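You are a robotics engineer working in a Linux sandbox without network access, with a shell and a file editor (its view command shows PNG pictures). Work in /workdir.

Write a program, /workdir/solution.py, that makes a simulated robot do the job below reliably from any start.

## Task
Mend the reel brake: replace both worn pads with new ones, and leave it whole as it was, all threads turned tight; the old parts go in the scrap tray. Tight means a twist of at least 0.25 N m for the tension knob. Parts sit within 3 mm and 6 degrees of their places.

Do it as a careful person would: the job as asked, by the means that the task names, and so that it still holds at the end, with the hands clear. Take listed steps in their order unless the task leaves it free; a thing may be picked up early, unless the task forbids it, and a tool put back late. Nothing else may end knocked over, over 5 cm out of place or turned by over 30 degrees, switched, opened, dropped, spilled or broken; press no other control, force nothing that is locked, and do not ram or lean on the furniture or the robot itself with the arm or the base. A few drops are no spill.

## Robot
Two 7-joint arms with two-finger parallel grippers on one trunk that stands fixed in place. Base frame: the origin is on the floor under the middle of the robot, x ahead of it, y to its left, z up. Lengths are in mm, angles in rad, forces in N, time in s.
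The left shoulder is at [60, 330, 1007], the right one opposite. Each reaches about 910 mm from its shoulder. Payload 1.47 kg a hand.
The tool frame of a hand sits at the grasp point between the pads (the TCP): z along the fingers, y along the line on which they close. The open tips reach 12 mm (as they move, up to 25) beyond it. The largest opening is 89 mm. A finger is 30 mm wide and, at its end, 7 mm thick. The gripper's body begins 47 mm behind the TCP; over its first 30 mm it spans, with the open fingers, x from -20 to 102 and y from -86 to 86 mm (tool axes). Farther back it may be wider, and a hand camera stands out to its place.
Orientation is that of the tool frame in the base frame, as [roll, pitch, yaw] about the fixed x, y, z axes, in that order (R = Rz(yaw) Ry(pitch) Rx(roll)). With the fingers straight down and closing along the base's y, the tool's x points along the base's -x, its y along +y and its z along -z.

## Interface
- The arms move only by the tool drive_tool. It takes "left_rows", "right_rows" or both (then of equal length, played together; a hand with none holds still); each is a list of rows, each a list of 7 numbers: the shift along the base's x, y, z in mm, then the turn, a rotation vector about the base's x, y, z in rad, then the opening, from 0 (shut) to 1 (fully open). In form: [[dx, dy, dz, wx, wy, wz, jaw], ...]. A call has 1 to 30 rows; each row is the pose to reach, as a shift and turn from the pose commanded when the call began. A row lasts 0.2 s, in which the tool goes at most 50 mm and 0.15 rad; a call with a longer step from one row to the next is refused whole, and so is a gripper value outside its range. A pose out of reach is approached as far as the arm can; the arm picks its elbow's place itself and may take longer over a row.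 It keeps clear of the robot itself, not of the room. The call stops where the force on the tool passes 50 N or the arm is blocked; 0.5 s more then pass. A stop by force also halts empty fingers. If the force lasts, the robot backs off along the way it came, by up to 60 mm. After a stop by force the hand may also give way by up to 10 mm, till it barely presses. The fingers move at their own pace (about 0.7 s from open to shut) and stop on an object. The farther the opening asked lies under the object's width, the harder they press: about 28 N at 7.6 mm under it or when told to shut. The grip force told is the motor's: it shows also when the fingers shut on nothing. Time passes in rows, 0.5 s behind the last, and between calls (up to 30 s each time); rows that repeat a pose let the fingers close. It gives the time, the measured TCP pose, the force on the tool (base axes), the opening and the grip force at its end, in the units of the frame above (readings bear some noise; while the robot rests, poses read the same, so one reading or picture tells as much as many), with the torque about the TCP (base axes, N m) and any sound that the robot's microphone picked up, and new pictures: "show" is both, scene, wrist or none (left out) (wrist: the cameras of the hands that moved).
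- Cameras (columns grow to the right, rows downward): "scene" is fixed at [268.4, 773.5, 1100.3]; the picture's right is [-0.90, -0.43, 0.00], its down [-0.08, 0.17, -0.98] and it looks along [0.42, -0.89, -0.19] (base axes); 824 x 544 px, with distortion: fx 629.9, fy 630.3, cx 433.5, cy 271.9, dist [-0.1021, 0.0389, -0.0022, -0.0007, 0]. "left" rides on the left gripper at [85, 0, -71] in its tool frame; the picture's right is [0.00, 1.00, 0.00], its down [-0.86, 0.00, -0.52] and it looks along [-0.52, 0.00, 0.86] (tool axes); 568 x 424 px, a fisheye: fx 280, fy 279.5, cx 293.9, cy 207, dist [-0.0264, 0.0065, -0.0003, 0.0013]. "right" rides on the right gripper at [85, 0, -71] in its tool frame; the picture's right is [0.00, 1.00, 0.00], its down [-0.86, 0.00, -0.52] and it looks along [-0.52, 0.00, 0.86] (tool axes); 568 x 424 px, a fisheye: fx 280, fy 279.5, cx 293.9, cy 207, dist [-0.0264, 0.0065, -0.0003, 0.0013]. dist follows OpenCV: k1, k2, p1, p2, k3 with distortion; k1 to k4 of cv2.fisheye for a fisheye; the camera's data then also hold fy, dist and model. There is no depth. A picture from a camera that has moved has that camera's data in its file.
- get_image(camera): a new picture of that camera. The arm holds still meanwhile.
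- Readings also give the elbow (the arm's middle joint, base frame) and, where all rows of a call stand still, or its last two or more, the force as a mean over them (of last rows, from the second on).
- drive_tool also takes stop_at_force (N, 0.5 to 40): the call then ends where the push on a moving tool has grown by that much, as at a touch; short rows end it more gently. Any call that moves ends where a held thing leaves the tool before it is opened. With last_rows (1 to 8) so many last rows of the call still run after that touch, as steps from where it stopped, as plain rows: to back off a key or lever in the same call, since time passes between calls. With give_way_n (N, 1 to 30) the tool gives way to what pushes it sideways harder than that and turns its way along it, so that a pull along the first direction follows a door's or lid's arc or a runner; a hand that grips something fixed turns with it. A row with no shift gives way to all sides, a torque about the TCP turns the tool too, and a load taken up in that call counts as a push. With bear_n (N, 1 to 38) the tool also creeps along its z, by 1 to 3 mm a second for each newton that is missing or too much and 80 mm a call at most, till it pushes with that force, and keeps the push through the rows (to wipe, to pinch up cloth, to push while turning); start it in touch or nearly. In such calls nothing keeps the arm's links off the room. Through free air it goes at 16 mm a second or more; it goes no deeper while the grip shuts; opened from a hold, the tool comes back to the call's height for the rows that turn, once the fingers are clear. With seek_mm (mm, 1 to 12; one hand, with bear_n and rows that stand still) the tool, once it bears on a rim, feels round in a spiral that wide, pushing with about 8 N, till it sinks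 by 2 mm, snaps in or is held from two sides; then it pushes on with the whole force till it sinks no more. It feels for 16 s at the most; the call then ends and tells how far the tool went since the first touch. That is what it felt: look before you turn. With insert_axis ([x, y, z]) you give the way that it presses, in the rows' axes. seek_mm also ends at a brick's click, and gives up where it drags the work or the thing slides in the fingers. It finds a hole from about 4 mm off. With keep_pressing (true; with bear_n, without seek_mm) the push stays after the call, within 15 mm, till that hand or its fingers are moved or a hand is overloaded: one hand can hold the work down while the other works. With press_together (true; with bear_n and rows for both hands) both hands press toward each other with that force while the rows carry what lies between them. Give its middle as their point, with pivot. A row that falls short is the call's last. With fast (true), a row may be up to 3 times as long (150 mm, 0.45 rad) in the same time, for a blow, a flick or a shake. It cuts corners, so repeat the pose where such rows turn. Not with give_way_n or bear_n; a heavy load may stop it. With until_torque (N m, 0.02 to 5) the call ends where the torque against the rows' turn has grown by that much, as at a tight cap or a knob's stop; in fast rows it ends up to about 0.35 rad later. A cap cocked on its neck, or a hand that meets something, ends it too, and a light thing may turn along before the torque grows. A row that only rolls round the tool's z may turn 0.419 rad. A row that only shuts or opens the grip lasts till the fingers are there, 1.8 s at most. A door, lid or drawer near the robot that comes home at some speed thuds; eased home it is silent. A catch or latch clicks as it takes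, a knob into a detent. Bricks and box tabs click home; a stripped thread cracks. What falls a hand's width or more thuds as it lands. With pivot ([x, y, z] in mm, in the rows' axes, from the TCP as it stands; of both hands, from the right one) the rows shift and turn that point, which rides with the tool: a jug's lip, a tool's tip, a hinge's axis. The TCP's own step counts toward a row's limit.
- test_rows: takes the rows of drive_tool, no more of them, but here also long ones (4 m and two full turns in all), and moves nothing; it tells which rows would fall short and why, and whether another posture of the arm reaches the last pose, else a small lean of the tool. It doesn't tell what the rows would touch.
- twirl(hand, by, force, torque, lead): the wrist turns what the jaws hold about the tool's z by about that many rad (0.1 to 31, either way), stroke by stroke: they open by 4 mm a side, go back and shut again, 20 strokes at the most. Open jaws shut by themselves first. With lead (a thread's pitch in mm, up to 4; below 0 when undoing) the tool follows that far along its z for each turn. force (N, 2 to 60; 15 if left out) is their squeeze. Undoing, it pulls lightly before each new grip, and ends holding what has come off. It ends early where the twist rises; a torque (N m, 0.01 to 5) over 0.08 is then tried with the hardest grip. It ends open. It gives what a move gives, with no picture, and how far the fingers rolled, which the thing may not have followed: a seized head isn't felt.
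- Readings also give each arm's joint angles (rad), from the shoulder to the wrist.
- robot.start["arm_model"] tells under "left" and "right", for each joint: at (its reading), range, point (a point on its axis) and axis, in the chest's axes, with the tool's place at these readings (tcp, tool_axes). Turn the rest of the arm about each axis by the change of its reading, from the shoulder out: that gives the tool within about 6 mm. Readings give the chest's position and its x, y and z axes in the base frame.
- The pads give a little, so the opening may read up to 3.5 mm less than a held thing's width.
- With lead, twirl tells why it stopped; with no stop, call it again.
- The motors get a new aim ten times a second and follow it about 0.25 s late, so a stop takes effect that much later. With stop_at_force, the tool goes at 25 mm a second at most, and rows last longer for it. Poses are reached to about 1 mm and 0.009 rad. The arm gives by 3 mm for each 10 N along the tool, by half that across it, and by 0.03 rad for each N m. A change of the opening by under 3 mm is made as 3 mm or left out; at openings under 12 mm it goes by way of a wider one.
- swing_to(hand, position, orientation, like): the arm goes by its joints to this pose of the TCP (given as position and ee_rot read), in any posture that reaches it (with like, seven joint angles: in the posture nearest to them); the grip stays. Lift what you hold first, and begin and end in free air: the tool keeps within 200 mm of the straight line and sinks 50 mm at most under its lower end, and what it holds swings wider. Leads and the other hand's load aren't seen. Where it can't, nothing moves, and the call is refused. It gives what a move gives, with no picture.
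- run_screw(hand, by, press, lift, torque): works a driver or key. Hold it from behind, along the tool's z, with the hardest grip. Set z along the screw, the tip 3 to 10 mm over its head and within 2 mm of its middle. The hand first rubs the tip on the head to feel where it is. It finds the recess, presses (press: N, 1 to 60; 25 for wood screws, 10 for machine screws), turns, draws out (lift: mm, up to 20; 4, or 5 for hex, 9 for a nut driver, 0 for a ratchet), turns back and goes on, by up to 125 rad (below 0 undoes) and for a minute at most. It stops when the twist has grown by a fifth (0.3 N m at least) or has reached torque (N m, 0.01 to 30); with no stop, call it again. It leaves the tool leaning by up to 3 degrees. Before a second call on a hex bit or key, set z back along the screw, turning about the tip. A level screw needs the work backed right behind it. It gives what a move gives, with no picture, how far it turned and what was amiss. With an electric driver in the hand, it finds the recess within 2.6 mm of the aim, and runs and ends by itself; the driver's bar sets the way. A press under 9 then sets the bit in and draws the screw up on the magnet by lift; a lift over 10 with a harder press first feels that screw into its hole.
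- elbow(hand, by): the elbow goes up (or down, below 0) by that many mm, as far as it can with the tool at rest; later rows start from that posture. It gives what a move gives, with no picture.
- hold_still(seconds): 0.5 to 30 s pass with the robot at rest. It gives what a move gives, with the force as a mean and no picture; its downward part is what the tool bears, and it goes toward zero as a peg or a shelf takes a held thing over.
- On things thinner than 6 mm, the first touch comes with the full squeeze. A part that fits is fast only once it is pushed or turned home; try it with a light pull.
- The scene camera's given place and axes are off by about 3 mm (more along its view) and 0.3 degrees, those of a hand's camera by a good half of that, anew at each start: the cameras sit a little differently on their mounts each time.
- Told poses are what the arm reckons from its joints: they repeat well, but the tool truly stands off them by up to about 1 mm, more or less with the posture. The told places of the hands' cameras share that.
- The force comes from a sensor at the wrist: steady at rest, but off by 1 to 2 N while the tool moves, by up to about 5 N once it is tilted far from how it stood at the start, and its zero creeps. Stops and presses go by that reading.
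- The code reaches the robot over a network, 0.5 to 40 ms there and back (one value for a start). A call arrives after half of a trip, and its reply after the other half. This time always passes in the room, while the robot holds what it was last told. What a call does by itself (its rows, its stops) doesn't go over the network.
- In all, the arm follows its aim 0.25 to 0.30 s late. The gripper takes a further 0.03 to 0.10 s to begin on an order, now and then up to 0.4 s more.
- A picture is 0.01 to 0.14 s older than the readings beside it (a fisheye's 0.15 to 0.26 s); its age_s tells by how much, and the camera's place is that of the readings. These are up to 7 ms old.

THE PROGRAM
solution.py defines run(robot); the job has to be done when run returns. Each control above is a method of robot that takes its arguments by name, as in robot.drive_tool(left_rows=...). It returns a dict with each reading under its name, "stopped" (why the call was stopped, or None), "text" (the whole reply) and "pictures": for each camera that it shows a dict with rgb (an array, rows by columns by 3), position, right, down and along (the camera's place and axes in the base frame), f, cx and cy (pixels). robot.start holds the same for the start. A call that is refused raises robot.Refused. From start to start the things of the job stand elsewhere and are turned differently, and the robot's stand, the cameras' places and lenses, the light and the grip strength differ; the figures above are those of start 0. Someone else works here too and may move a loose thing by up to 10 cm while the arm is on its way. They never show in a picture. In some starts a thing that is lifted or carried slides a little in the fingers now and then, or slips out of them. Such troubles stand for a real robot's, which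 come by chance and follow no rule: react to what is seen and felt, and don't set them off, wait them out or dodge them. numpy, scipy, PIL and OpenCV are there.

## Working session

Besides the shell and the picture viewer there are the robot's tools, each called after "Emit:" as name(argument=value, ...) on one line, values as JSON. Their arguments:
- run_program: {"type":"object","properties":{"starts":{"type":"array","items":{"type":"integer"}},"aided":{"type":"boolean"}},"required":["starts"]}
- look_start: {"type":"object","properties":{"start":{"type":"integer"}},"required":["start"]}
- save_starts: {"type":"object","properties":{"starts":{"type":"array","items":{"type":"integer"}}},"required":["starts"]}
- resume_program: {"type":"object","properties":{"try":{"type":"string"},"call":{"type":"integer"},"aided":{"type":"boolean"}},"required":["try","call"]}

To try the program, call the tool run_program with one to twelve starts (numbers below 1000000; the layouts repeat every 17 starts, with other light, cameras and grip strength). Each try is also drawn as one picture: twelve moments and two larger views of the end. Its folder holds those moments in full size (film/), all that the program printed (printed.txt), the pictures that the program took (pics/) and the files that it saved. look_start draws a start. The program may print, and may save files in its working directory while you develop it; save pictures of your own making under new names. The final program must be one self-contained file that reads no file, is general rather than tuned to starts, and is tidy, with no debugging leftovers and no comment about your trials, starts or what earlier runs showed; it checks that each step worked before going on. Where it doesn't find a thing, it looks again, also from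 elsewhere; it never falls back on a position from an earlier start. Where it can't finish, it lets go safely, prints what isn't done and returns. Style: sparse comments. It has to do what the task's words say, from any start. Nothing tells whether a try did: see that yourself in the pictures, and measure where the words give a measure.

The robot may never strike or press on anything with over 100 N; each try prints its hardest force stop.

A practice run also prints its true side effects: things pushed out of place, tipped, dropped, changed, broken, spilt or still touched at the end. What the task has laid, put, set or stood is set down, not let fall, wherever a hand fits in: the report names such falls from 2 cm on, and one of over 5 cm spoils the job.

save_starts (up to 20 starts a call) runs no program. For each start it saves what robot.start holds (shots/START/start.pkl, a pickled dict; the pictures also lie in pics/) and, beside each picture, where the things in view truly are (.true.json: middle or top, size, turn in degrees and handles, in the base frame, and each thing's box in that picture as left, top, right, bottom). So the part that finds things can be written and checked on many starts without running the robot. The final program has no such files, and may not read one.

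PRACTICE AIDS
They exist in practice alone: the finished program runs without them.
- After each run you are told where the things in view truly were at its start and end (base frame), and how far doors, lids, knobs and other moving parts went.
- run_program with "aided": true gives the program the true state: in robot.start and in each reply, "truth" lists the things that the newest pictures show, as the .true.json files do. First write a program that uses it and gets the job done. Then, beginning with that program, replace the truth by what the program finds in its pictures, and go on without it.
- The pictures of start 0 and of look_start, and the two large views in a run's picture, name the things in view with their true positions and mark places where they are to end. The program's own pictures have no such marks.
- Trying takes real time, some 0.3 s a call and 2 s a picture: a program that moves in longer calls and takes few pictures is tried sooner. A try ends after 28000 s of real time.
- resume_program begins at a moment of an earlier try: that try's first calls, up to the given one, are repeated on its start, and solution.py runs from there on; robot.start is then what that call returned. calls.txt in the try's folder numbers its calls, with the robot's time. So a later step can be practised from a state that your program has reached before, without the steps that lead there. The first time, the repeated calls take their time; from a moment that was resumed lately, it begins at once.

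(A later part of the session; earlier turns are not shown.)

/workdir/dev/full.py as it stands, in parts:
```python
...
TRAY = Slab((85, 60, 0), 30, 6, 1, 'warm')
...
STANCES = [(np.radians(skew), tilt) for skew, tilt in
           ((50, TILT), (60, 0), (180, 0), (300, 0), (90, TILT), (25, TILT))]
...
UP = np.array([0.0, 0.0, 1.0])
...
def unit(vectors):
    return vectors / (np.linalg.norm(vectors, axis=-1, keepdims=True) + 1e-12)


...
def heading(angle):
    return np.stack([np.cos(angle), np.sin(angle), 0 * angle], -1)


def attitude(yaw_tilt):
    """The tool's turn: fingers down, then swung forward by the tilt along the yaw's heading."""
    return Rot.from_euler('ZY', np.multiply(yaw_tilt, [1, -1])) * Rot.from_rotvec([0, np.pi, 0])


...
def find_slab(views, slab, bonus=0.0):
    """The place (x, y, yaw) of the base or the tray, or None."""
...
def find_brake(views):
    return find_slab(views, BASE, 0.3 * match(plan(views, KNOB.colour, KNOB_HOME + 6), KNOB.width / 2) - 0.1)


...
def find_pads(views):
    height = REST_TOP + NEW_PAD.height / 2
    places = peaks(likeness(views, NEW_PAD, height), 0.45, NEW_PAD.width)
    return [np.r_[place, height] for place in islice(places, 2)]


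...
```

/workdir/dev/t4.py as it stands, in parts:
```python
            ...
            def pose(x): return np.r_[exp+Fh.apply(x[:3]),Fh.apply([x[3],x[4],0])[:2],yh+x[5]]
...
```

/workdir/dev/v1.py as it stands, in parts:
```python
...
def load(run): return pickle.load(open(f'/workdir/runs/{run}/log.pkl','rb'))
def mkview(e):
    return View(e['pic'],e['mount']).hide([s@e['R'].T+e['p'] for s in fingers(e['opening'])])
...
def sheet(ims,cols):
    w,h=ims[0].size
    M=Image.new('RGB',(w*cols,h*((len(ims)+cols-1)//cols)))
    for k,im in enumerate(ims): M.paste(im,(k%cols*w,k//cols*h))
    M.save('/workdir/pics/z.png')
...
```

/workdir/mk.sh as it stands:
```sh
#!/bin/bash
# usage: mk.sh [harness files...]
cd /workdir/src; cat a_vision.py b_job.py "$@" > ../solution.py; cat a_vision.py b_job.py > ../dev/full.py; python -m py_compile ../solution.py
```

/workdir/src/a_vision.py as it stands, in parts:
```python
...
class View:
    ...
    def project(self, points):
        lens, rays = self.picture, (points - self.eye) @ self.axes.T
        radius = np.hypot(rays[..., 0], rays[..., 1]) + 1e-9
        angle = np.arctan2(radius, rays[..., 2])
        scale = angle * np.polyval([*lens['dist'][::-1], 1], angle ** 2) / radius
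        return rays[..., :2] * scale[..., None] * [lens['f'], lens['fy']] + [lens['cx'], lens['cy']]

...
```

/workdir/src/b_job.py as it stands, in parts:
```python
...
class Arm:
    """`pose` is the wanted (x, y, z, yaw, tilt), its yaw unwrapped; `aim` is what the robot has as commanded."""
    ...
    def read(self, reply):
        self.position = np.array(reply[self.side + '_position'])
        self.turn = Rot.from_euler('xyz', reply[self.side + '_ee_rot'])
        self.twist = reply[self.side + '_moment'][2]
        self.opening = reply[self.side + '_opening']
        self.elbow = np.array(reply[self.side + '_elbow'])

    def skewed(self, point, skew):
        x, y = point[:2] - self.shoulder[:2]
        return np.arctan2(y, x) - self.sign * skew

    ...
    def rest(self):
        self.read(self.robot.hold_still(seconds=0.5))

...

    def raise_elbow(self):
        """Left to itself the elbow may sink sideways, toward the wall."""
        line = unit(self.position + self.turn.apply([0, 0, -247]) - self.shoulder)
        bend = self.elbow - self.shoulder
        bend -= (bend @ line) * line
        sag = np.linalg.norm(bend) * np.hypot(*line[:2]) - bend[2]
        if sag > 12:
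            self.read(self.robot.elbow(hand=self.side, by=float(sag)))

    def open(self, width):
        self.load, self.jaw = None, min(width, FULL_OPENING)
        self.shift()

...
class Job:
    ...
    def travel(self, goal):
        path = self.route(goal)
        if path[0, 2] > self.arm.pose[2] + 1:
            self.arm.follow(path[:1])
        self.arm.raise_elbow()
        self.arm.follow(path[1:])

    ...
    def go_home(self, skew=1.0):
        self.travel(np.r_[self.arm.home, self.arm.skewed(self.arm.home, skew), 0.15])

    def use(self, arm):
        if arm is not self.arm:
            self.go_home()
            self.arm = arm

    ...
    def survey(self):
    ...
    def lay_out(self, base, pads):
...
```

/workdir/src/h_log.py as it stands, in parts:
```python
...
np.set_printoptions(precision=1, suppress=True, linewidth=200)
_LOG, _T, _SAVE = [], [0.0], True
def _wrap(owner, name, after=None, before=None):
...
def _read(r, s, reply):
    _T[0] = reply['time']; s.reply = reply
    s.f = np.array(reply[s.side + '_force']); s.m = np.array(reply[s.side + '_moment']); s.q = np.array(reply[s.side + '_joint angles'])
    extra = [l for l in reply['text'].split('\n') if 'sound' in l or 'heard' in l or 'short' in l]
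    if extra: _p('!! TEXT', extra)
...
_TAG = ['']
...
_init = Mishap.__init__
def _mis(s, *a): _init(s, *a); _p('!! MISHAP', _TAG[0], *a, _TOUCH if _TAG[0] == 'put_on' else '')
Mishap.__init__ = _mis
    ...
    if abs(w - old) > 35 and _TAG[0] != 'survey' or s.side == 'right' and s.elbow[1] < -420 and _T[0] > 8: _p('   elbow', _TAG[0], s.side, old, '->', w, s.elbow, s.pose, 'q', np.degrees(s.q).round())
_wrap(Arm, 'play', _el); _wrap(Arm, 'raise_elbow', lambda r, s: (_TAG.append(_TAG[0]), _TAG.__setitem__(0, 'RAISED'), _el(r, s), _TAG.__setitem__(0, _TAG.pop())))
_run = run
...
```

View /workdir/runs/019_start5/film.png

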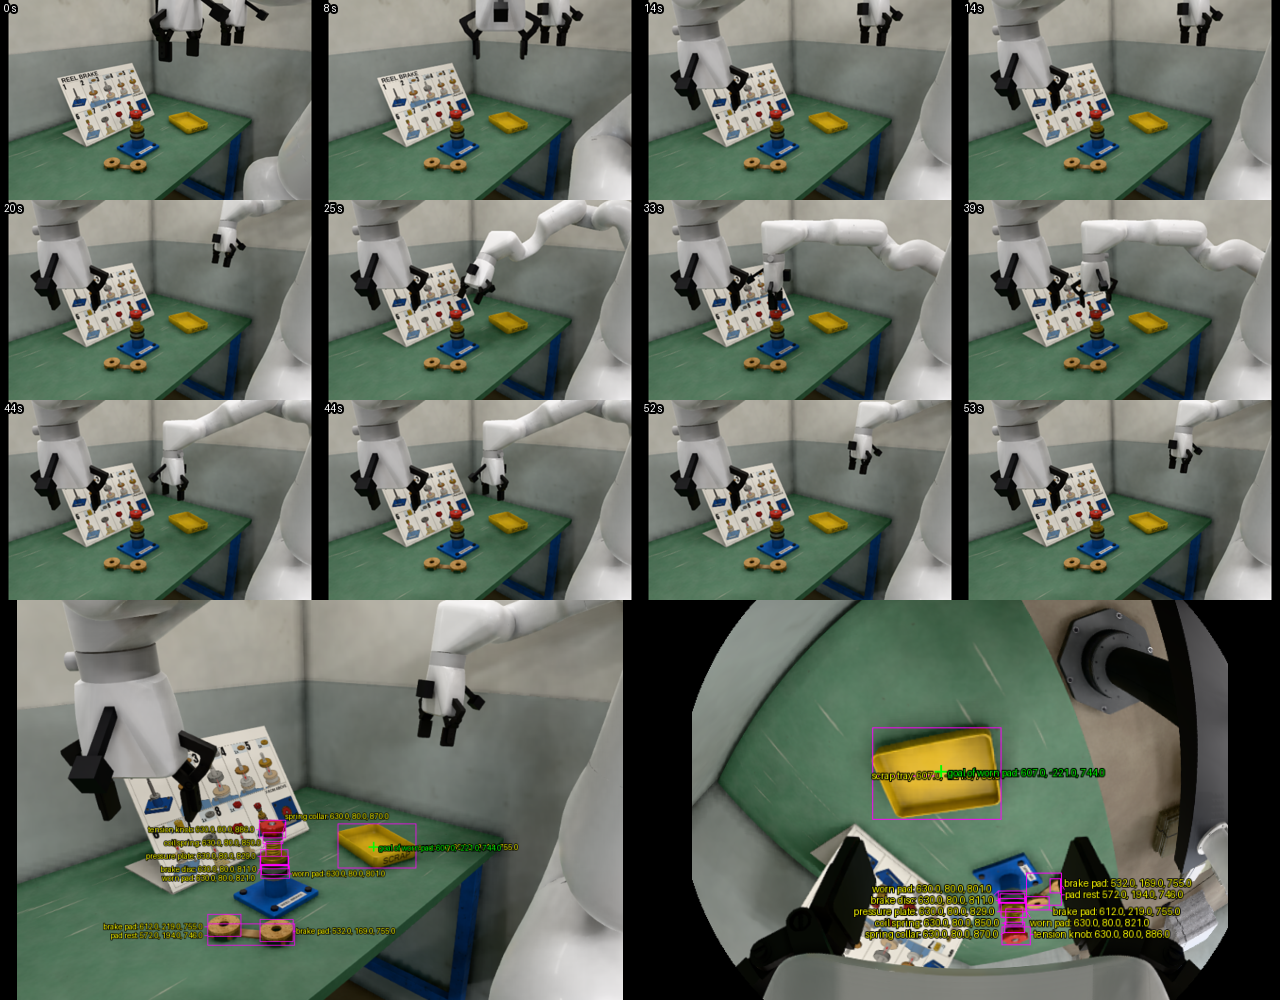

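```bash
cd /workdir && python - <<'E'
import pickle,numpy as np
s=pickle.load(open('shots/5/start.pkl','rb'))
m=s['arm_model']['right']
print(type(m), m.keys() if isinstance(m,dict) else len(m))
print(m)
print(s['right_joint angles'], s['right_elbow'], [k for k in s if 'chest' in k])
E
cat src/h_elbow.py | head -40
```

```text
<class 'dict'> dict_keys(['at', 'range', 'point', 'axis', 'slides', 'tcp', 'tool_axes'])
{'at': [0.89431, -0.344, -0.24696, 1.83748, -0.08255, 1.63991, -2.48605], 'range': [[-3.05433, 3.05433], [-2.02458, 2.05949], [-3.05433, 3.05433], [-0.05236, 3.15905], [-3.05433, 3.05433], [-1.65806, 3.10669], [-3.05433, 3.05433]], 'point': [[60.0, -330.0, 0.0], [60.0, -330.0, 0.0], [-1.9, -407.0, 275.8], [38.1, -377.7, 293.0], [308.8, -177.6, 393.1], [308.8, -177.6, 393.1], [368.9, -131.3, 296.0]], 'axis': [[0.0, 0.0, 1.0], [-0.7798, 0.6261, 0.0], [-0.2111, -0.263, 0.9414], [-0.6121, 0.7865, 0.0824], [0.7908, 0.6084, 0.0674], [-0.6098, 0.7926, 0.0001], [-0.0013, -0.0009, -1.0]], 'slides': [False, False, False, False, False, False, False], 'tcp': [368.7, -131.5, 146.2], 'tool_axes': [[-1.0, -0.0003, 0.0013], [-0.0003, 1.0, -0.0009], [-0.0013, -0.0009, -1.0]]}
[0.894, -0.344, -0.246, 1.838, -0.082, 1.641, -2.485] [37.9, -378.0, 1300.1] ['chest position', 'chest axes']


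np.set_printoptions(precision=0, suppress=True, linewidth=220)
def run(robot):
    J = Job(robot); a = J.right
    rd = Arm.read
    def read(s, r):
        rd(s, r); s.el = np.array(r[s.side + '_elbow']); s.q = np.array(r[s.side + '_joint angles']); s.t = r['time']
    Arm.read = read
    tr = []
    pl = Arm.play
    def play(s, poses, **k):
        for i in range(0, len(poses), 5):
            pl(s, poses[i:i + 5], **k); tr.append(int(s.el[1]))
        return False
    V = J.left.views + J.right.views
    base, J.tray, pads = find_brake(V), find_slab(V, TRAY), find_pads(V); J.lay_out(base, pads)
    def say(tag): print('%-10s' % tag, int(a.t), 'elbow', a.el, 'q', np.degrees(a.q), tr); tr.clear()
    J.arm = J.left; J.left.shift(); J.left.shift(yaw=J.left.skewed(J.left.home, 1.0) - J.left.pose[3], turn=0.4); J.go_home()
    J.arm = a; a.shift(); say('start')
    a.shift(yaw=a.skewed(a.home, 1.0) - a.pose[3], turn=0.4); say('wound')
    Arm.play = play
    def up(by=300):
        r = robot.elbow(hand='right', by=by); a.read(r); say('  elbow')
        if by == 300 and not hasattr(a, 'told'): a.told = 1; print(r['stopped'], r['text'][:160])
    g = spindle_grip(WORN_PAD, True); c = np.r_[base[:2], 930]; t = np.r_[J.tray[:2], 810]
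    try:
        for tuck in (1, 0):
            for name, pose in (('home', np.r_[a.home, a.skewed(a.home, 1.), .15]), ('spindle', tool_pose(c, g, a.skewed(c, .87), TILT)), ('tray25', tool_pose(t, g, a.skewed(t, .44), .23)),
                               ('home', np.r_[a.home, a.skewed(a.home, 1.), .15]), ('spindle', tool_pose(c, g, a.skewed(c, .87), TILT)), ('tray125', tool_pose(t, g, a.skewed(t, 2.18), .4))):
                if tuck: up()
                J.travel(pose); say(name)
    except Mishap as e: say('MISHAP'); print(e)
```

```bash
cd /workdir && python - <<'E'
s=open('src/b_job.py').read()
def rep(a,b):
    global s
    assert s.count(a)==1,(s.count(a),a)
    s=s.replace(a,b)
a=s.index('    def raise_elbow(self):'); b=s.index('    def open(self, width)')
s=s[:a]+'''    def swivel(self, angles):
        """How far the elbow leans outward, and the turn of the joints that adds to it with the tool at rest."""
        model, turn, shift, lines = self.robot.start['arm_model'][self.side], Rot.identity(), np.zeros(3), []
        for axis, point, angle in zip(model['axis'], model['point'], angles - model['at']):
            axis, point = turn.apply(axis), turn.apply(point) + shift
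            step = Rot.from_rotvec(axis * angle)
            turn, shift = step * turn, step.apply(shift - point) + point
            lines.append((axis, point))
        axes, points = np.transpose(lines, (1, 0, 2))
        bend, line = points[3] - points[0], unit(points[5] - points[0])
        aside = unit(np.cross(UP, line))
        idle = np.linalg.svd(np.c_[axes, np.cross(points, axes)].T)[2][-1]
        outward = np.cross(bend, line) @ (idle[:3] @ np.cross(axes[:3], points[3] - points[:3]))
        return self.sign * np.arctan2(bend @ aside, bend @ np.cross(line, aside)), self.sign * np.sign(outward) * idle

    def tuck(self, wanted):
        angles = self.joints.copy()
        for _ in range(100):
            lean, idle = self.swivel(angles)
            angles += 0.03 * np.sign(wanted - lean) * idle
        self.read(self.robot.swing_to(hand=self.side, position=self.pose[:3].tolist(), like=angles.tolist(),
                                      orientation=attitude(self.pose[3:]).as_euler('xyz').tolist()))

'''+s[b:]
rep("        self.elbow = np.array(reply[self.side + '_elbow'])\n","        self.joints = np.array(reply[self.side + '_joint angles'])\n")
rep("        self.arm.raise_elbow()\n","")
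open('src/b_job.py','w').write(s)
s=open('src/h_log.py').read()
rep("s.q = np.array(reply[s.side + '_joint angles'])","s.q = np.array(reply[s.side + '_joint angles']); s.elbow = np.array(reply[s.side + '_elbow']); _ARM[0] = s")
rep("_LOG, _T, _SAVE = [], [0.0], True","_LOG, _T, _SAVE, _ARM = [], [0.0], True, [None]")
rep("_TOUCH if _TAG[0] == 'put_on' else '')","_TOUCH if _TAG[0] == 'put_on' else '', _ARM[0].elbow if 'blocked' in str(a[0]) else '')")
a=s.index("; _wrap(Arm, 'raise_elbow'"); b=s.index('\n',a)
s=s[:a]+s[b:]
open('src/h_log.py','w').write(s)
E
cat > src/h_elbow.py <<'E'


np.set_printoptions(precision=0, suppress=True, linewidth=220)
def run(robot):
    J = Job(robot); a = J.right
    rd = Arm.read
    def read(s, r):
        rd(s, r); s.el = np.array(r[s.side + '_elbow']); s.t = r['time']; s.r = r
    Arm.read = read
    tr = []
    pl = Arm.play
    def play(s, poses, **k):
        for i in range(0, len(poses), 8):
            pl(s, poses[i:i + 8], **k); tr.append('%d/%d' % (np.degrees(s.swivel(s.joints)[0]), -s.el[1]))
        return False
    V = J.left.views + J.right.views
    base, J.tray, pads = find_brake(V), find_slab(V, TRAY), find_pads(V); J.lay_out(base, pads)
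    def say(tag): print('%-8s' % tag, int(a.t), '%d' % np.degrees(a.swivel(a.joints)[0]), a.el, np.degrees(a.joints), ' '.join(tr)); tr.clear()
    J.arm = J.left; J.left.shift(); J.left.shift(yaw=J.left.skewed(J.left.home, 1.0) - J.left.pose[3], turn=0.4); J.go_home()
    J.arm = a; a.shift(); say('start')
    a.shift(yaw=a.skewed(a.home, 1.0) - a.pose[3], turn=0.4); say('wound')
    Arm.play = play
    def tuck(w):
        a.tuck(np.radians(w)); say(' tuck'); print('     e', (a.position - a.pose[:3]) * 10, a.r['stopped'], a.r['text'][:100].replace('\n', '|'))
    def circle(p):
        for skew, tilt in STANCES[:4]:
            yaw = a.skewed(p, skew); J.travel(np.r_[p - 100 * tilt * heading(yaw), yaw, tilt]); say('c%d' % np.degrees(skew))
    try:
        J.go_home(); say('home'); tuck(-15)
        circle(np.r_[base[:2], 935]); J.go_home(); say('home'); tuck(-15)
        circle(np.r_[540, -250, 850]); J.go_home(); say('home'); tuck(-15)
        circle(np.r_[420, -150, 850]); J.go_home(); say('home'); tuck(0)
        circle(np.r_[base[:2], 935]); J.go_home(); say('home')
    except (Mishap, robot.Refused) as e: say('MISHAP'); print(e)
E
./mk.sh h_elbow.py; python - <<'E'
import sys,pickle,numpy as np,types
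sys.path.insert(0,'/workdir/dev')
from full import *
s=pickle.load(open('/workdir/shots/5/start.pkl','rb'))
for side in ('left','right'):
    a=Arm(types.SimpleNamespace(start=s),side); q=a.joints.copy()
    for k in range(3):
        l,i=a.swivel(q); print(side,np.degrees(l).round(1),i.round(2)); q+=0.1*i
E
```

```text
left 22.4 [ 0.75 -0.15 -0.44 -0.02 -0.29  0.08  0.35]
left 25.7 [ 0.75 -0.18 -0.43 -0.02 -0.29  0.1   0.36]
left 29.1 [ 0.74 -0.2  -0.41 -0.02 -0.3   0.11  0.37]
right 7.9 [ 0.76 -0.06 -0.57 -0.   -0.2   0.02  0.21]
right 9.9 [ 0.76 -0.08 -0.57 -0.01 -0.21  0.03  0.21]
right 11.9 [ 0.76 -0.1  -0.56 -0.01 -0.22  0.03  0.22]
```

Emit:
run_program(starts=[5], aided=true)

```text
start 5: the program ran to its end; ended at 68 s after 34 calls; force stops 0; side effects: none; picture: runs/020_start5/film.png
truly, at the start (base frame, mm): brake pad middle [532.0, 169.0, 755.0], turned -58.0 degrees; brake disc middle [630.0, 80.0, 811.0], turned -90.0 degrees; brake pad middle [612.0, 219.0, 755.0], turned -58.0 degrees; pressure plate middle [630.0, 80.0, 829.0], turned -90.0 degrees; coil spring middle [630.0, 80.0, 850.0], turned -90.0 degrees; spring collar middle [630.0, 80.0, 870.0], turned -90.0 degrees; tension knob middle [630.0, 80.0, 886.0], turned -90.0 degrees; worn pad middle [630.0, 80.0, 801.0], turned -90.0 degrees; worn pad middle [630.0, 80.0, 821.0], turned -90.0 degrees; scrap tray top [607.0, -221.0, 744.0], turned -109.0 degrees
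truly, at the end (base frame, mm): brake pad middle [532.0, 169.0, 755.0], turned -58.0 degrees; brake disc middle [630.0, 80.0, 811.0], turned -90.0 degrees; brake pad middle [612.0, 219.0, 755.0], turned -58.0 degrees; pressure plate middle [630.0, 80.0, 829.0], turned -90.0 degrees; coil spring middle [630.0, 80.0, 850.0], turned -90.0 degrees; spring collar middle [630.0, 80.0, 870.0], turned -90.0 degrees; tension knob middle [630.0, 80.0, 886.0], turned -90.0 degrees; worn pad middle [630.0, 80.0, 801.0], turned -90.0 degrees; worn pad middle [630.0, 80.0, 821.0], turned -90.0 degrees; scrap tray top [607.0, -221.0, 744.0], turned -109.0 degrees; scrap tray middle [607.0, -221.0, 755.0], turned -109.0 degrees; pad rest middle [572.0, 194.0, 746.0], turned -58.0 degrees; reel brake leaflet middle [899.0, 6.0, 873.0], turned -87.0 degrees
start    9 7 [  38. -378. 1300.] [  51.  -20.  -14.  105.   -5.   94. -142.] 
wound    12 -12 [  -1. -315. 1298.] [  4. -21.  22. 105.   8.  94. 147.] 
home     16 0 [  60. -327. 1305.] [ -6. -10.   3. 117.   9.  69. 116.] -4/320 0/326
 tuck    18 -14 [  67. -272. 1299.] [-56. -16.  47. 116.  20.  72. 106.] 
     e [5. 3. 2.] None time: 18.5|left_position: [505.2, 369.9, 1039.8]|left_ee_rot: [-3.138, 0.146, 2.231]|left_force: [0.
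c50      24 32 [ 276. -357. 1210.] [-18.  40.  53.  94.   1.  41. 116.] 6/346 26/371 32/356
c59      26 26 [ 296. -174. 1100.] [ 28.  63.  29.  28. -25.  92. 126.] 26/173
c180     33 30 [ 296. -171. 1094.] [ 28.  65.  33.  26. -30.  94.   6.] 29/173 29/168 30/171
c300     38 30 [ 296. -171. 1094.] [  28.   64.   33.   26.  -29.   93. -114.] 32/168 29/169 30/171
home     54 1 [  61. -335. 1305.] [  3. -10.  -5. 117.   7.  69. 117.] 21/291 12/296 11/296 5/299 2/302 2/304 0/309 0/332 1/335
 tuck    56 -14 [  67. -270. 1299.] [-56. -16.  48. 116.  21.  72. 106.] 
     e [ 5. -2.  3.] None time: 56.1|left_position: [505.4, 370.0, 1039.6]|left_ee_rot: [-3.138, 0.146, 2.231]|left_force: [-0
c50      59 1 [ 123. -348. 1297.] [-46.   3.  39. 141.  59.  37.  64.] -12/273 1/348
c59      61 8 [ 178. -348. 1280.] [-23.  14.  34. 122. -11.  46. 128.] 8/348
MISHAP   68 12 [ 178. -365. 1278.] [-35.  16.  48. 122. -18.  47.  25.] 10/360 14/376
stopped in row 2 (right hand): the arm was blocked; the commanded pose is now the measured one
```

```bash
cd /workdir && ls runs/020_start5/film runs/019_start5/film | head -40; python - <<'E'
from PIL import Image
import glob
a=sorted(glob.glob('/workdir/runs/020_start5/film/*'))
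b=sorted(glob.glob('/workdir/runs/019_start5/film/*'))
ims=[Image.open(f).convert('RGB') for f in (a[11],b[11])]
print([i.size for i in ims])
M=Image.new('RGB',(1200,400))
for k,i in enumerate(ims): M.paste(i.resize((600,400)),(600*k,0))
M.save('/workdir/pics/z.png')
E
```

```text
runs/019_start5/film:
00_0s.png
01_8s.png
02_14s.png
03_14s.png
04_20s.png
05_25s.png
06_33s.png
07_39s.png
08_44s.png
09_44s.png
10_52s.png
11_53s.png

runs/020_start5/film:
00_0s.png
01_5s.png
02_13s.png
03_18s.png
04_24s.png
05_32s.png
06_43s.png
07_48s.png
08_53s.png
09_60s.png
10_66s.png
11_68s.png
[(640, 400), (640, 400)]
```

View /workdir/pics/z.png

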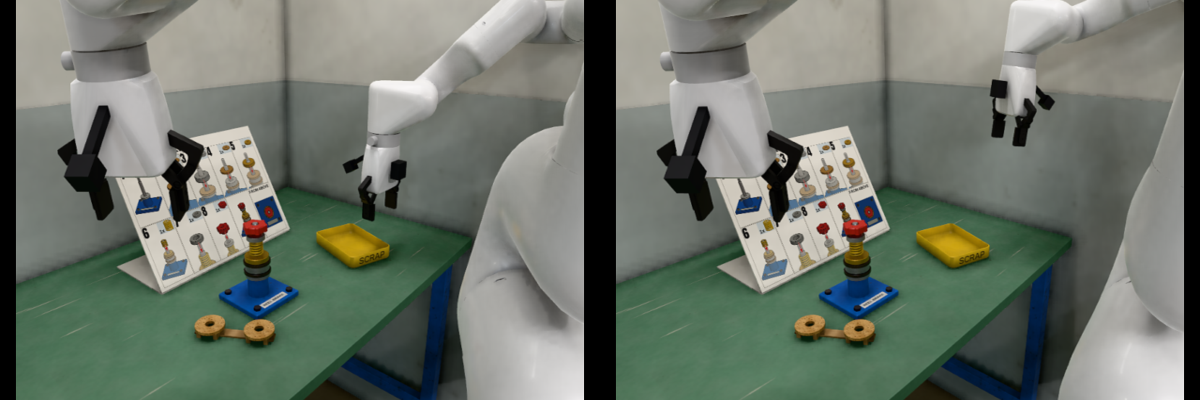

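```bash
cd /workdir && cat > src/h_elbow.py <<'E'


np.set_printoptions(precision=0, suppress=True, linewidth=220)
def run(robot):
    J = Job(robot); a = J.right
    rd = Arm.read
    def read(s, r):
        rd(s, r); s.el = np.array(r[s.side + '_elbow']); s.t = r['time']; s.r = r
    Arm.read = read
    F = open('log.txt', 'w')
    def say(tag): print('%-8s' % tag, '%.1f' % a.t, '%d' % np.degrees(a.swivel(a.joints)[0]), a.el, np.degrees(a.joints), a.pose[:3], np.degrees(a.pose[3:]), a.r['stopped'] or '', file=F, flush=True)
    pl = Arm.play; N = [30]
    def play(s, poses, **k):
        for i in range(0, len(poses), N[0]):
            try: pl(s, poses[i:i + N[0]], **k)
            finally:
                if s is a: say('  %d' % len(poses[i:i + N[0]]))
        return False
    Arm.play = play
    try: J.survey()
    except Mishap: pass
    if a.pose[1] < -200 and a.el[1] < -400:
        for by in (60, 200):
            a.read(robot.elbow(hand='right', by=by)); say('elbow')
        a.tuck(0); say('tuck')
    J.arm = a
    def circle(p):
        for skew, tilt in STANCES[:4]:
            yaw = a.skewed(p, skew); J.travel(np.r_[p - 100 * tilt * heading(yaw), yaw, tilt]); say('c%d' % np.degrees(skew))
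    for n in (30, 4):
        N[0] = n
        try:
            J.use(a); J.go_home(); say('home')
            circle(np.r_[540, -250, 850]); J.go_home(); say('home')
        except (Mishap, robot.Refused) as e: say('MISHAP'); a.tuck(0); say('tuck')
E
./mk.sh h_elbow.py
```

```text
(no output)
```

Emit:
run_program(starts=[5], aided=true)

```text
start 5: the program ran to its end; ended at 113 s after 77 calls; force stops 0; side effects: none; picture: runs/021_start5/film.png
truly, at the start (base frame, mm): brake pad middle [532.0, 169.0, 755.0], turned -58.0 degrees; brake disc middle [630.0, 80.0, 811.0], turned -90.0 degrees; brake pad middle [612.0, 219.0, 755.0], turned -58.0 degrees; pressure plate middle [630.0, 80.0, 829.0], turned -90.0 degrees; coil spring middle [630.0, 80.0, 850.0], turned -90.0 degrees; spring collar middle [630.0, 80.0, 870.0], turned -90.0 degrees; tension knob middle [630.0, 80.0, 886.0], turned -90.0 degrees; worn pad middle [630.0, 80.0, 801.0], turned -90.0 degrees; worn pad middle [630.0, 80.0, 821.0], turned -90.0 degrees; scrap tray top [607.0, -221.0, 744.0], turned -109.0 degrees
truly, at the end (base frame, mm): brake pad middle [532.0, 169.0, 755.0], turned -58.0 degrees; brake disc middle [630.0, 80.0, 811.0], turned -90.0 degrees; brake pad middle [612.0, 219.0, 755.0], turned -58.0 degrees; pressure plate middle [630.0, 80.0, 829.0], turned -90.0 degrees; coil spring middle [630.0, 80.0, 850.0], turned -90.0 degrees; spring collar middle [630.0, 80.0, 870.0], turned -90.0 degrees; tension knob middle [630.0, 80.0, 886.0], turned -90.0 degrees; worn pad middle [630.0, 80.0, 801.0], turned -90.0 degrees; worn pad middle [630.0, 80.0, 821.0], turned -90.0 degrees; scrap tray top [607.0, -221.0, 744.0], turned -109.0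 degrees; pad rest middle [572.0, 194.0, 746.0], turned -58.0 degrees; reel brake leaflet middle [899.0, 6.0, 873.0], turned -87.0 degrees; scrap tray middle [607.0, -221.0, 755.0], turned -109.0 degrees
```

```bash
cd /workdir && sed 's/  */ /g; s/\.//2g; s/the commanded pose.*//' runs/021_start5/log.txt | cut -c1-170
```

```text
 1 5.0 7 [ 38 -378 1300] [ 51 -20 -14 105 -5 94 -142] [ 369 -131 1153] [360 0] 
 14 8.4 -12 [ 0 -315 1298] [ 4 -21 22 105 8 94 147] [ 369 -131 1153] [59 0] 
 13 16.1 0 [ 61 -327 1305] [ -6 -10 3 117 8 69 116] [ 505 -320 1040] [59 9] 
 19 23.3 9 [ 243 -286 1238] [ 8 29 19 93 32 46 98] [626 16 936] [86 36] 
 6 26.4 1 [ 293 -165 1092] [ 35 63 2 25 -2 92 120] [631 78 936] [96 0] 
 19 32.1 1 [ 291 -166 1098] [35 62 2 27 -2 91 0] [631 78 936] [216 0] 
 19 37.8 6 [ 292 -168 1100] [ 34 62 8 28 -7 91 -118] [631 78 936] [336 0] 
 17 43.3 0 [ 203 -257 1258] [ 28 22 -2 93 1 65 -52] [582 -77 936] [257 0] 
 17 47.3 -3 [ 158 -282 1284] [ 34 12 -17 108 4 60 59] [ 554 -164 936] [137 0] 
 17 51.3 8 [ 59 -366 1303] [ 34 -12 -34 117 0 68 123] [ 505 -320 1040] [59 9] 
 1 72.3 8 [ 60 -365 1303] [ 34 -12 -33 117 0 68 123] [ 505 -320 1040] [59 9] 
home 72.3 8 [ 60 -365 1303] [ 34 -12 -33 117 0 68 123] [ 505 -320 1040] [59 9] 
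 13 73.9 9 [ 54 -370 1302] [ 34 -14 -34 122 5 63 119] [ 506 -315 1024] [59 17] stopped in row 4 (right hand): the arm was blocked (forearm on something outside); 
MISHAP 73.9 9 [ 54 -370 1302] [ 34 -14 -34 122 5 63 119] [ 506 -315 1024] [59 17] stopped in row 4 (right hand): the arm was blocked (forearm on something outside); 
tuck 75.4 0 [ 48 -333 1304] [ -2 -12 -3 124 17 62 109] [ 506 -315 1024] [59 17] 
 2 76.6 0 [ 52 -332 1305] [ -3 -12 -2 119 11 67 114] [ 505 -320 1040] [59 9] 
home 76.6 0 [ 52 -332 1305] [ -3 -12 -2 119 11 67 114] [ 505 -320 1040] [59 9] 
 4 78.0 1 [ 40 -335 1304] [ -2 -14 -6 127 23 58 103] [ 506 -314 1020] [59 20] 
 4 79.5 2 [ 38 -339 1304] [ -0 -14 -10 133 38 53 90] [ 507 -307 1000] [59 31] 
 4 81.0 0 [ 100 -340 1302] [ 3 -2 -13 141 59 43 65] [ 508 -305 886] [59 35] 
 1 81.8 0 [ 129 -338 1297] [ 3 3 -13 141 67 41 57] [ 508 -304 850] [59 36] 
c50 81.8 0 [ 129 -338 1297] [ 3 3 -13 141 67 41 57] [ 508 -304 850] [59 36] 
 4 83.2 -1 [ 145 -321 1292] [ 12 7 -10 133 26 36 97] [ 529 -268 850] [66 12] 
 2 84.2 -2 [ 164 -307 1285] [ 17 11 -10 125 8 42 113] [ 540 -250 850] [69 0] 
c59 84.2 -2 [ 164 -307 1285] [ 17 11 -10 125 8 42 113] [ 540 -250 850] [69 0] 
 4 85.7 -1 [ 167 -309 1284] [ 15 12 -8 124 8 44 92] [ 540 -250 850] [91 0] 
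 4 87.0 -1 [ 174 -310 1281] [ 12 13 -5 122 7 47 64] [ 540 -250 850] [119 0] 
 4 88.4 0 [ 178 -312 1280] [ 10 14 -2 120 5 49 38] [ 540 -250 850] [147 0] 
 4 89.8 0 [ 182 -314 1278] [ 7 14 1 119 2 50 12] [ 540 -250 850] [175 0] 
 3 91.0 0 [ 183 -315 1278] [ 6 14 2 119 0 51 -1] [ 540 -250 850] [189 0] 
c180 91.0 0 [ 183 -315 1278] [ 6 14 2 119 0 51 -1] [ 540 -250 850] [189 0] 
 4 92.4 1 [ 183 -316 1278] [ 5 14 4 119 -2 51 -19] [ 540 -250 850] [211 0] 
 4 93.8 1 [ 181 -318 1279] [ 3 14 7 120 -5 50 -45] [ 540 -250 850] [239 0] 
 4 95.1 2 [ 176 -321 1281] [ 0 13 10 121 -8 48 -71] [ 540 -250 850] [267 0] 
 4 96.5 2 [ 171 -324 1283] [ -3 12 13 123 -9 45 -98] [ 540 -250 850] [295 0] 
 3 97.7 2 [ 169 -325 1284] [ -4 12 15 124 -10 44 -112] [ 540 -250 850] [309 0] 
c300 97.7 2 [ 169 -325 1284] [ -4 12 15 124 -10 44 -112] [ 540 -250 850] [309 0] 
 4 99.1 2 [ 160 -327 1287] [ -5 10 13 126 -9 43 -108] [ 531 -268 850] [302 0] 
 4 100.5 1 [ 164 -325 1286] [ -3 10 11 125 -8 46 -80] [ 529 -272 850] [275 0] 
 4 101.8 1 [ 167 -325 1285] [ -1 11 8 124 -6 48 -55] [ 527 -276 850] [247 0] 
 2 102.8 1 [ 168 -324 1284] [ -0 11 7 123 -5 49 -42] [ 526 -278 850] [233 0] 
 4 104.2 0 [ 168 -324 1284] [ 1 11 4 123 -2 50 -17] [ 524 -282 850] [205 0] 
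 4 105.7 0 [ 166 -324 1285] [ 2 11 2 124 1 50 7] [ 522 -286 850] [177 0] 
 4 107.1 0 [ 155 -325 1289] [ 4 8 -1 124 3 50 32] [ 520 -290 864] [149 0] 
 2 108.1 0 [ 141 -326 1293] [ 4 6 -2 124 4 53 45] [ 519 -292 886] [135 0] 
 4 109.5 0 [ 116 -328 1299] [ 4 1 -3 122 5 58 73] [ 517 -296 930] [107 0] 
 4 110.8 0 [ 93 -330 1303] [ 4 -4 -3 120 4 62 101] [ 515 -300 974] [79 0] 
 4 112.2 0 [ 71 -332 1304] [ 2 -8 -3 118 6 66 120] [ 511 -308 1018] [59 3] 
 2 113.2 1 [ 52 -335 1305] [ 1 -12 -6 119 10 66 114] [ 505 -320 1040] [59 9] 
home 113.2 1 [ 52 -335 1305] [ 1 -12 -6 119 10 66 114] [ 505 -320 1040] [59 9] 
```

```bash
cd /workdir && for r in 1 3 7 9 13; do echo == $r; grep -E 'DROP|MISHAP|find_pose|found|!! off' runs/019_start$r/log.txt | sed 's/  */ /g; s/array//g; s/!! //; s/; the commanded.*//' | cut -c1-150 | head -$([ $r = 7 ] && echo 22 || echo 11); done; echo == 16;  grep -v TEXT runs/019_start16/log.txt | sed -n '/on spring collar/,$p' | sed 's/  */ /g; s/array//g; s/!! //; s/; the commanded.*//' | cut -c1-150 | head -24
```

```text
== 1
 185 DROP tension knob park [656.9 90.2 906.1]
 186 MISHAP park it slipped out of the fingers 
 202 find_pose tension knob 3 [450. 48.] (([452.6, 47.2, 751. ]), ([0., 0.])) q 0.70 true (([453., 47., 751.]), 0)
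 202 found bench err [-0.4 0.2 0. ] tilt 0
 398 DROP new pad put_on [563.8 147.4 803.3]
 399 MISHAP put_on it slipped out of the fingers []
 416 find_pose new pad 3 [562. 150.] (([562.9, 148.5, 743. ]), ([0., 0.])) q 0.82 true (([563., 149., 743.]), 0)
 416 found bench err [-0.1 -0.5 0. ] tilt 0
 602 DROP tension knob put_on [556.3 37.8 904.4]
 603 MISHAP put_on it slipped out of the fingers []
 638 MISHAP search it is nowhere to be seen 
== 3
 186 DROP tension knob park [557.5 17.5 908.6]
 187 MISHAP park it slipped out of the fingers 
 221 MISHAP search it is nowhere to be seen 
 241 MISHAP unscrew it is not on the spindle 
 283 MISHAP search it is nowhere to be seen 
 304 MISHAP unscrew it is not on the spindle 
 346 MISHAP search it is nowhere to be seen 
 367 MISHAP unscrew it is not on the spindle 
 408 MISHAP search it is nowhere to be seen 
 428 MISHAP unscrew it is not on the spindle 
 470 MISHAP search it is nowhere to be seen 
== 7
 409 DROP brake disc put_on [533.8 352.2 797. ]
 410 MISHAP put_on it slipped out of the fingers []
 428 find_pose brake disc 3 [532. 352.] (([532.5, 353.4, 747. ]), ([0., 0.])) q 0.62 true (([532., 353., 747.]), 0)
 428 found bench err [0.5 0.4 0. ] tilt 0
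 442 off pick_up left [530.4 355.6 768.9 -0.8 0.6] e [1.5 1.3 3.1] f [0.1 2.6 3.6] {'stop_at_force': 6}
 445 MISHAP pick_up stopped in row 1 (left hand): the force on the tool passed its limit at 50 N (the readings are from after the stop)
 464 find_pose brake disc 3 [594. 368.] (([594. , 367.3, 747. ]), ([0., 0.])) q 0.59 true (([593., 368., 747.]), 0)
 464 found bench err [ 1. -0.7 0. ] tilt 0
 513 DROP new pad put_on [632.2 102.4 880.6]
 514 MISHAP put_on it slipped out of the fingers []
 530 find_pose new pad 3 [640. 104.] (([637.9, 107.9, 755. ]), ([0., 0.])) q 0.78 true (([637., 109., 755.]), 0)
 530 found loose err [ 0.9 -1.1 0. ] tilt 0
 578 DROP pressure plate put_on [580. 29. 921.9]
 579 MISHAP put_on it slipped out of the fingers []
== 9
 215 DROP spring collar park [524.2 22. 891.8]
 216 MISHAP park it slipped out of the fingers 
 233 find_pose spring collar 3 [366. -10.] (([363.8, -10.1, 744.5]), ([0., 0.])) q 0.73 true (([364., -11., 744.]), 0)
 233 found bench err [-0.2 0.9 0.5] tilt 0
 313 DROP worn pad scrap [ 514.8 -169.4 797.6]
 314 MISHAP scrap it slipped out of the fingers 
 332 find_pose worn pad 3 [ 516. -166.] (([ 514.1, -174. , 761.7]), ([ 27.4, -21.1])) q 0.65 true (([ 514., -174., 762.]), 34)
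 332 found loose err [ 0.1 -0. -0.3] tilt 34
 344 MISHAP pick_up the fingers cannot get at it 
 361 find_pose worn pad 3 [ 516. -166.] (([ 514.2, -173.9, 761.6]), ([ 27.3, -20.9])) q 0.64 true (([ 514., -174., 762.]), 34)
 361 found loose err [ 0.2 0.1 -0.4] tilt 34
== 13
 221 DROP coil spring park [650.6 114.6 806.1]
 222 MISHAP park it slipped out of the fingers 
 239 find_pose coil spring 3 [676. 134.] (([680.2, 133.9, 754. ]), ([-49.5, 76.4])) q 0.56 true (([678., 134., 754.]), 90)
 239 found loose err [ 2.2 -0.1 -0. ] tilt 90
 309 off take_off right [679.5 -21.9 885.1 1.3 0.6] e [ 2.7 -0.3 3.8] f [0.5 0.4 0.4] {}
 321 DROP worn pad scrap [674.2 -36.4 922.2]
 322 MISHAP scrap it slipped out of the fingers 
 340 find_pose worn pad 3 [ 428. -128.] None q 0.14 true (([ 663., -161., 743.]), 0)
 364 find_pose worn pad 3 [430. 210.] None q 0.33 true (([680., -20., 801.]), 0)
 390 find_pose worn pad 3 [430. 138.] None q 0.08 true (([680., -20., 801.]), 0)
 415 find_pose worn pad 3 [ 664. -166.] (([ 662.9, -160.4, 743. ]), ([0., 0.])) q 0.84 true (([ 663., -161., 743.]), 0)
== 16
 895 on spring collar touches ['865.8[-1 -1 0]']
 900 confirm tension knob [666.2 316. 751. ] moved 1.7 q 0.43 err [-0.8 3. 0. ] tilt 180
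 907 grip l tension knob o 44.8 rel 77.0 tilt 0.0 level 0.00 f [-0.3 -0.7 -0.6]
 933 MISHAP put_on it does not go down on its seat ['898.1[ 0 -1 -1]', '898.1[-1 -1 -1]', '897.8[ 0 -1 -1]', '897.8[ 0 -1 -1]', '897.7[-1 -1 0]', '897
 945 MISHAP park it is not where it was 
 962 find_pose tension knob 3 [632. 276.] (([634.7, 275.4, 748.6]), ([16.6, 2.5])) q 0.45 true (([634., 275., 751.]), 180)
 962 found loose err [ 0.7 0.4 -2.4] tilt 180
 979 grip l tension knob o 49.5 rel 76.0 tilt 0.0 level 0.29 f [-0.4 -0.9 -0.3]
 987 MISHAP park it is not where it was 
 1005 find_pose tension knob 3 [630. 276.] (([634. , 275.1, 749.1]), ([14.7, -4.8])) q 0.40 true (([633., 275., 751.]), 180)
 1005 found loose err [ 1. 0.1 -1.9] tilt 180
 1021 grip l tension knob o 44.5 rel 103.0 tilt 0.0 level 0.27 f [-0.4 -0.9 -0.4]
 1030 MISHAP park it is not where it was 
 1047 find_pose tension knob 3 [628. 280.] (([631.2, 278.7, 747.9]), ([ 11.4, -11.1])) q 0.47 true (([630., 278., 751.]), 180)
 1047 found loose err [ 1.2 0.7 -3.1] tilt 180
 1063 grip l tension knob o 44.8 rel 129.0 tilt 0.0 level 0.28 f [ 0. -1.1 -0.6]
 1072 MISHAP park it is not where it was 
 1090 find_pose tension knob 3 [632. 278.] (([634.5, 275.9, 744.9]), ([-1.2, -6.3])) q 0.48 true (([634., 276., 751.]), 180)
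 1090 found loose err [ 0.5 -0.1 -6.1] tilt 180
 1105 grip l tension knob o 48.8 rel 185.0 tilt 0.0 level 0.11 f [-0.5 -0.7 -0.5]
 1118 MISHAP park it is not where it was 
 1137 find_pose tension knob 3 [630. 276.] (([633.6, 274.8, 744. ]), ([0., 0.])) q 0.61 true None
 1137 found bench 
 1158 grip l tension knob o 48.0 rel 50.0 tilt 0.0 level 0.00 f [-0.4 -0.7 -0.8]
```

```bash
cd /workdir && python - <<'E'
import sys; sys.path.insert(0,'dev')
from v1 import *
L=load('019_start16'); ims=[]
for e in [e for e in L if 940<e['t']<1007][:8]:
    t=[t for t in e['truth'] or [] if t['name']=='tension knob']
    if not t: continue
    v=mkview(e); c=v.project(np.array(t[0]['centre'],float)); o=(c-65).astype(int)
    ims.append(Image.fromarray(np.asarray(v.picture['rgb'],np.uint8)).crop((*o,*(o+130))).resize((300,300),Image.LANCZOS))
print(t); sheet(ims[:8],4)
E
grep -E 'DROP|MISHAP|find_pose|found|grip' runs/019_start13/log.txt | sed -n '/ 415 /,$p' | sed 's/  */ /g; s/array//g; s/!! //' | cut -c1-140 | head -12;  grep -E 'DROP tension' -A4 runs/019_start16/log.txt | sed 's/  */ /g; s/array//g; s/!! //' | cut -c1-140 | head -12
```

```text
[{'name': 'tension knob', 'centre': [633.0, 275.0, 751.0], 'size': [50.0, 44.0, 22.0], 'yaw': -109.0, 'tilt': 180, 'foot_top_z': [740.0, 762.0]}]
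 415 find_pose worn pad 3 [ 664. -166.] (([ 662.9, -160.4, 743. ]), ([0., 0.])) q 0.84 true (([ 663., -161., 743.]), 0)
 415 found bench err [-0.1 0.6 0. ] tilt 0
 433 grip r worn pad o 54.4 rel 25.0 tilt 0.63 level 0.63 f [-0.6 0.3 3.2]
 438 DROP worn pad find_tray [ 500. -328.3 1017.1]
 439 MISHAP find_tray it slipped out of the fingers 
 457 find_pose worn pad 3 [ 428. -354.] None q 0.14 true (([ 50., -277., 3.]), 0)
 483 find_pose worn pad 3 [ 428. -404.] None q 0.10 true (([ 50., -277., 3.]), 0)
 508 find_pose worn pad 3 [ 430. -454.] None q 0.23 true (([ 50., -277., 3.]), 0)
 541 find_pose worn pad 3 [430. 136.] None q 0.09 true (([680., -20., 801.]), 0)
 552 MISHAP search it is nowhere to be seen 
 565 MISHAP take_off the fingers did not shut on it 
 585 find_pose worn pad 3 [ 428. -110.] None q 0.13 true (([679., -20., 801.]), 0)
 189 DROP tension knob park [602.5 137.7 906.5]
 190 MISHAP park it slipped out of the fingers 
 207 find_pose tension knob 3 [350. 58.] (([346.3, 51.6, 748.3]), ([ 5.8, -15. ])) q 0.45 true (([345., 51., 751.]), 180)
 207 found loose err [ 1.3 0.6 -2.7] tilt 180
 222 grip l tension knob o 47.2 rel 115.0 tilt 0.0 level 0.28 f [-0.2 0.1 0.1]
--
 275 DROP tension knob park [669.4 309.2 813.1]
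 276 MISHAP park it slipped out of the fingers 
 294 find_pose tension knob 3 [664. 322.] (([664.5, 320.1, 747.6]), ([13.4, -7.9])) q 0.47 true (([664., 320., 751.]), 180)
 294 found loose err [ 0.5 0.1 -3.4] tilt 180
 311 grip l tension knob o 48.0 rel 119.0 tilt 0.0 level 0.27 f [-0.2 -0.2 0.4]
```

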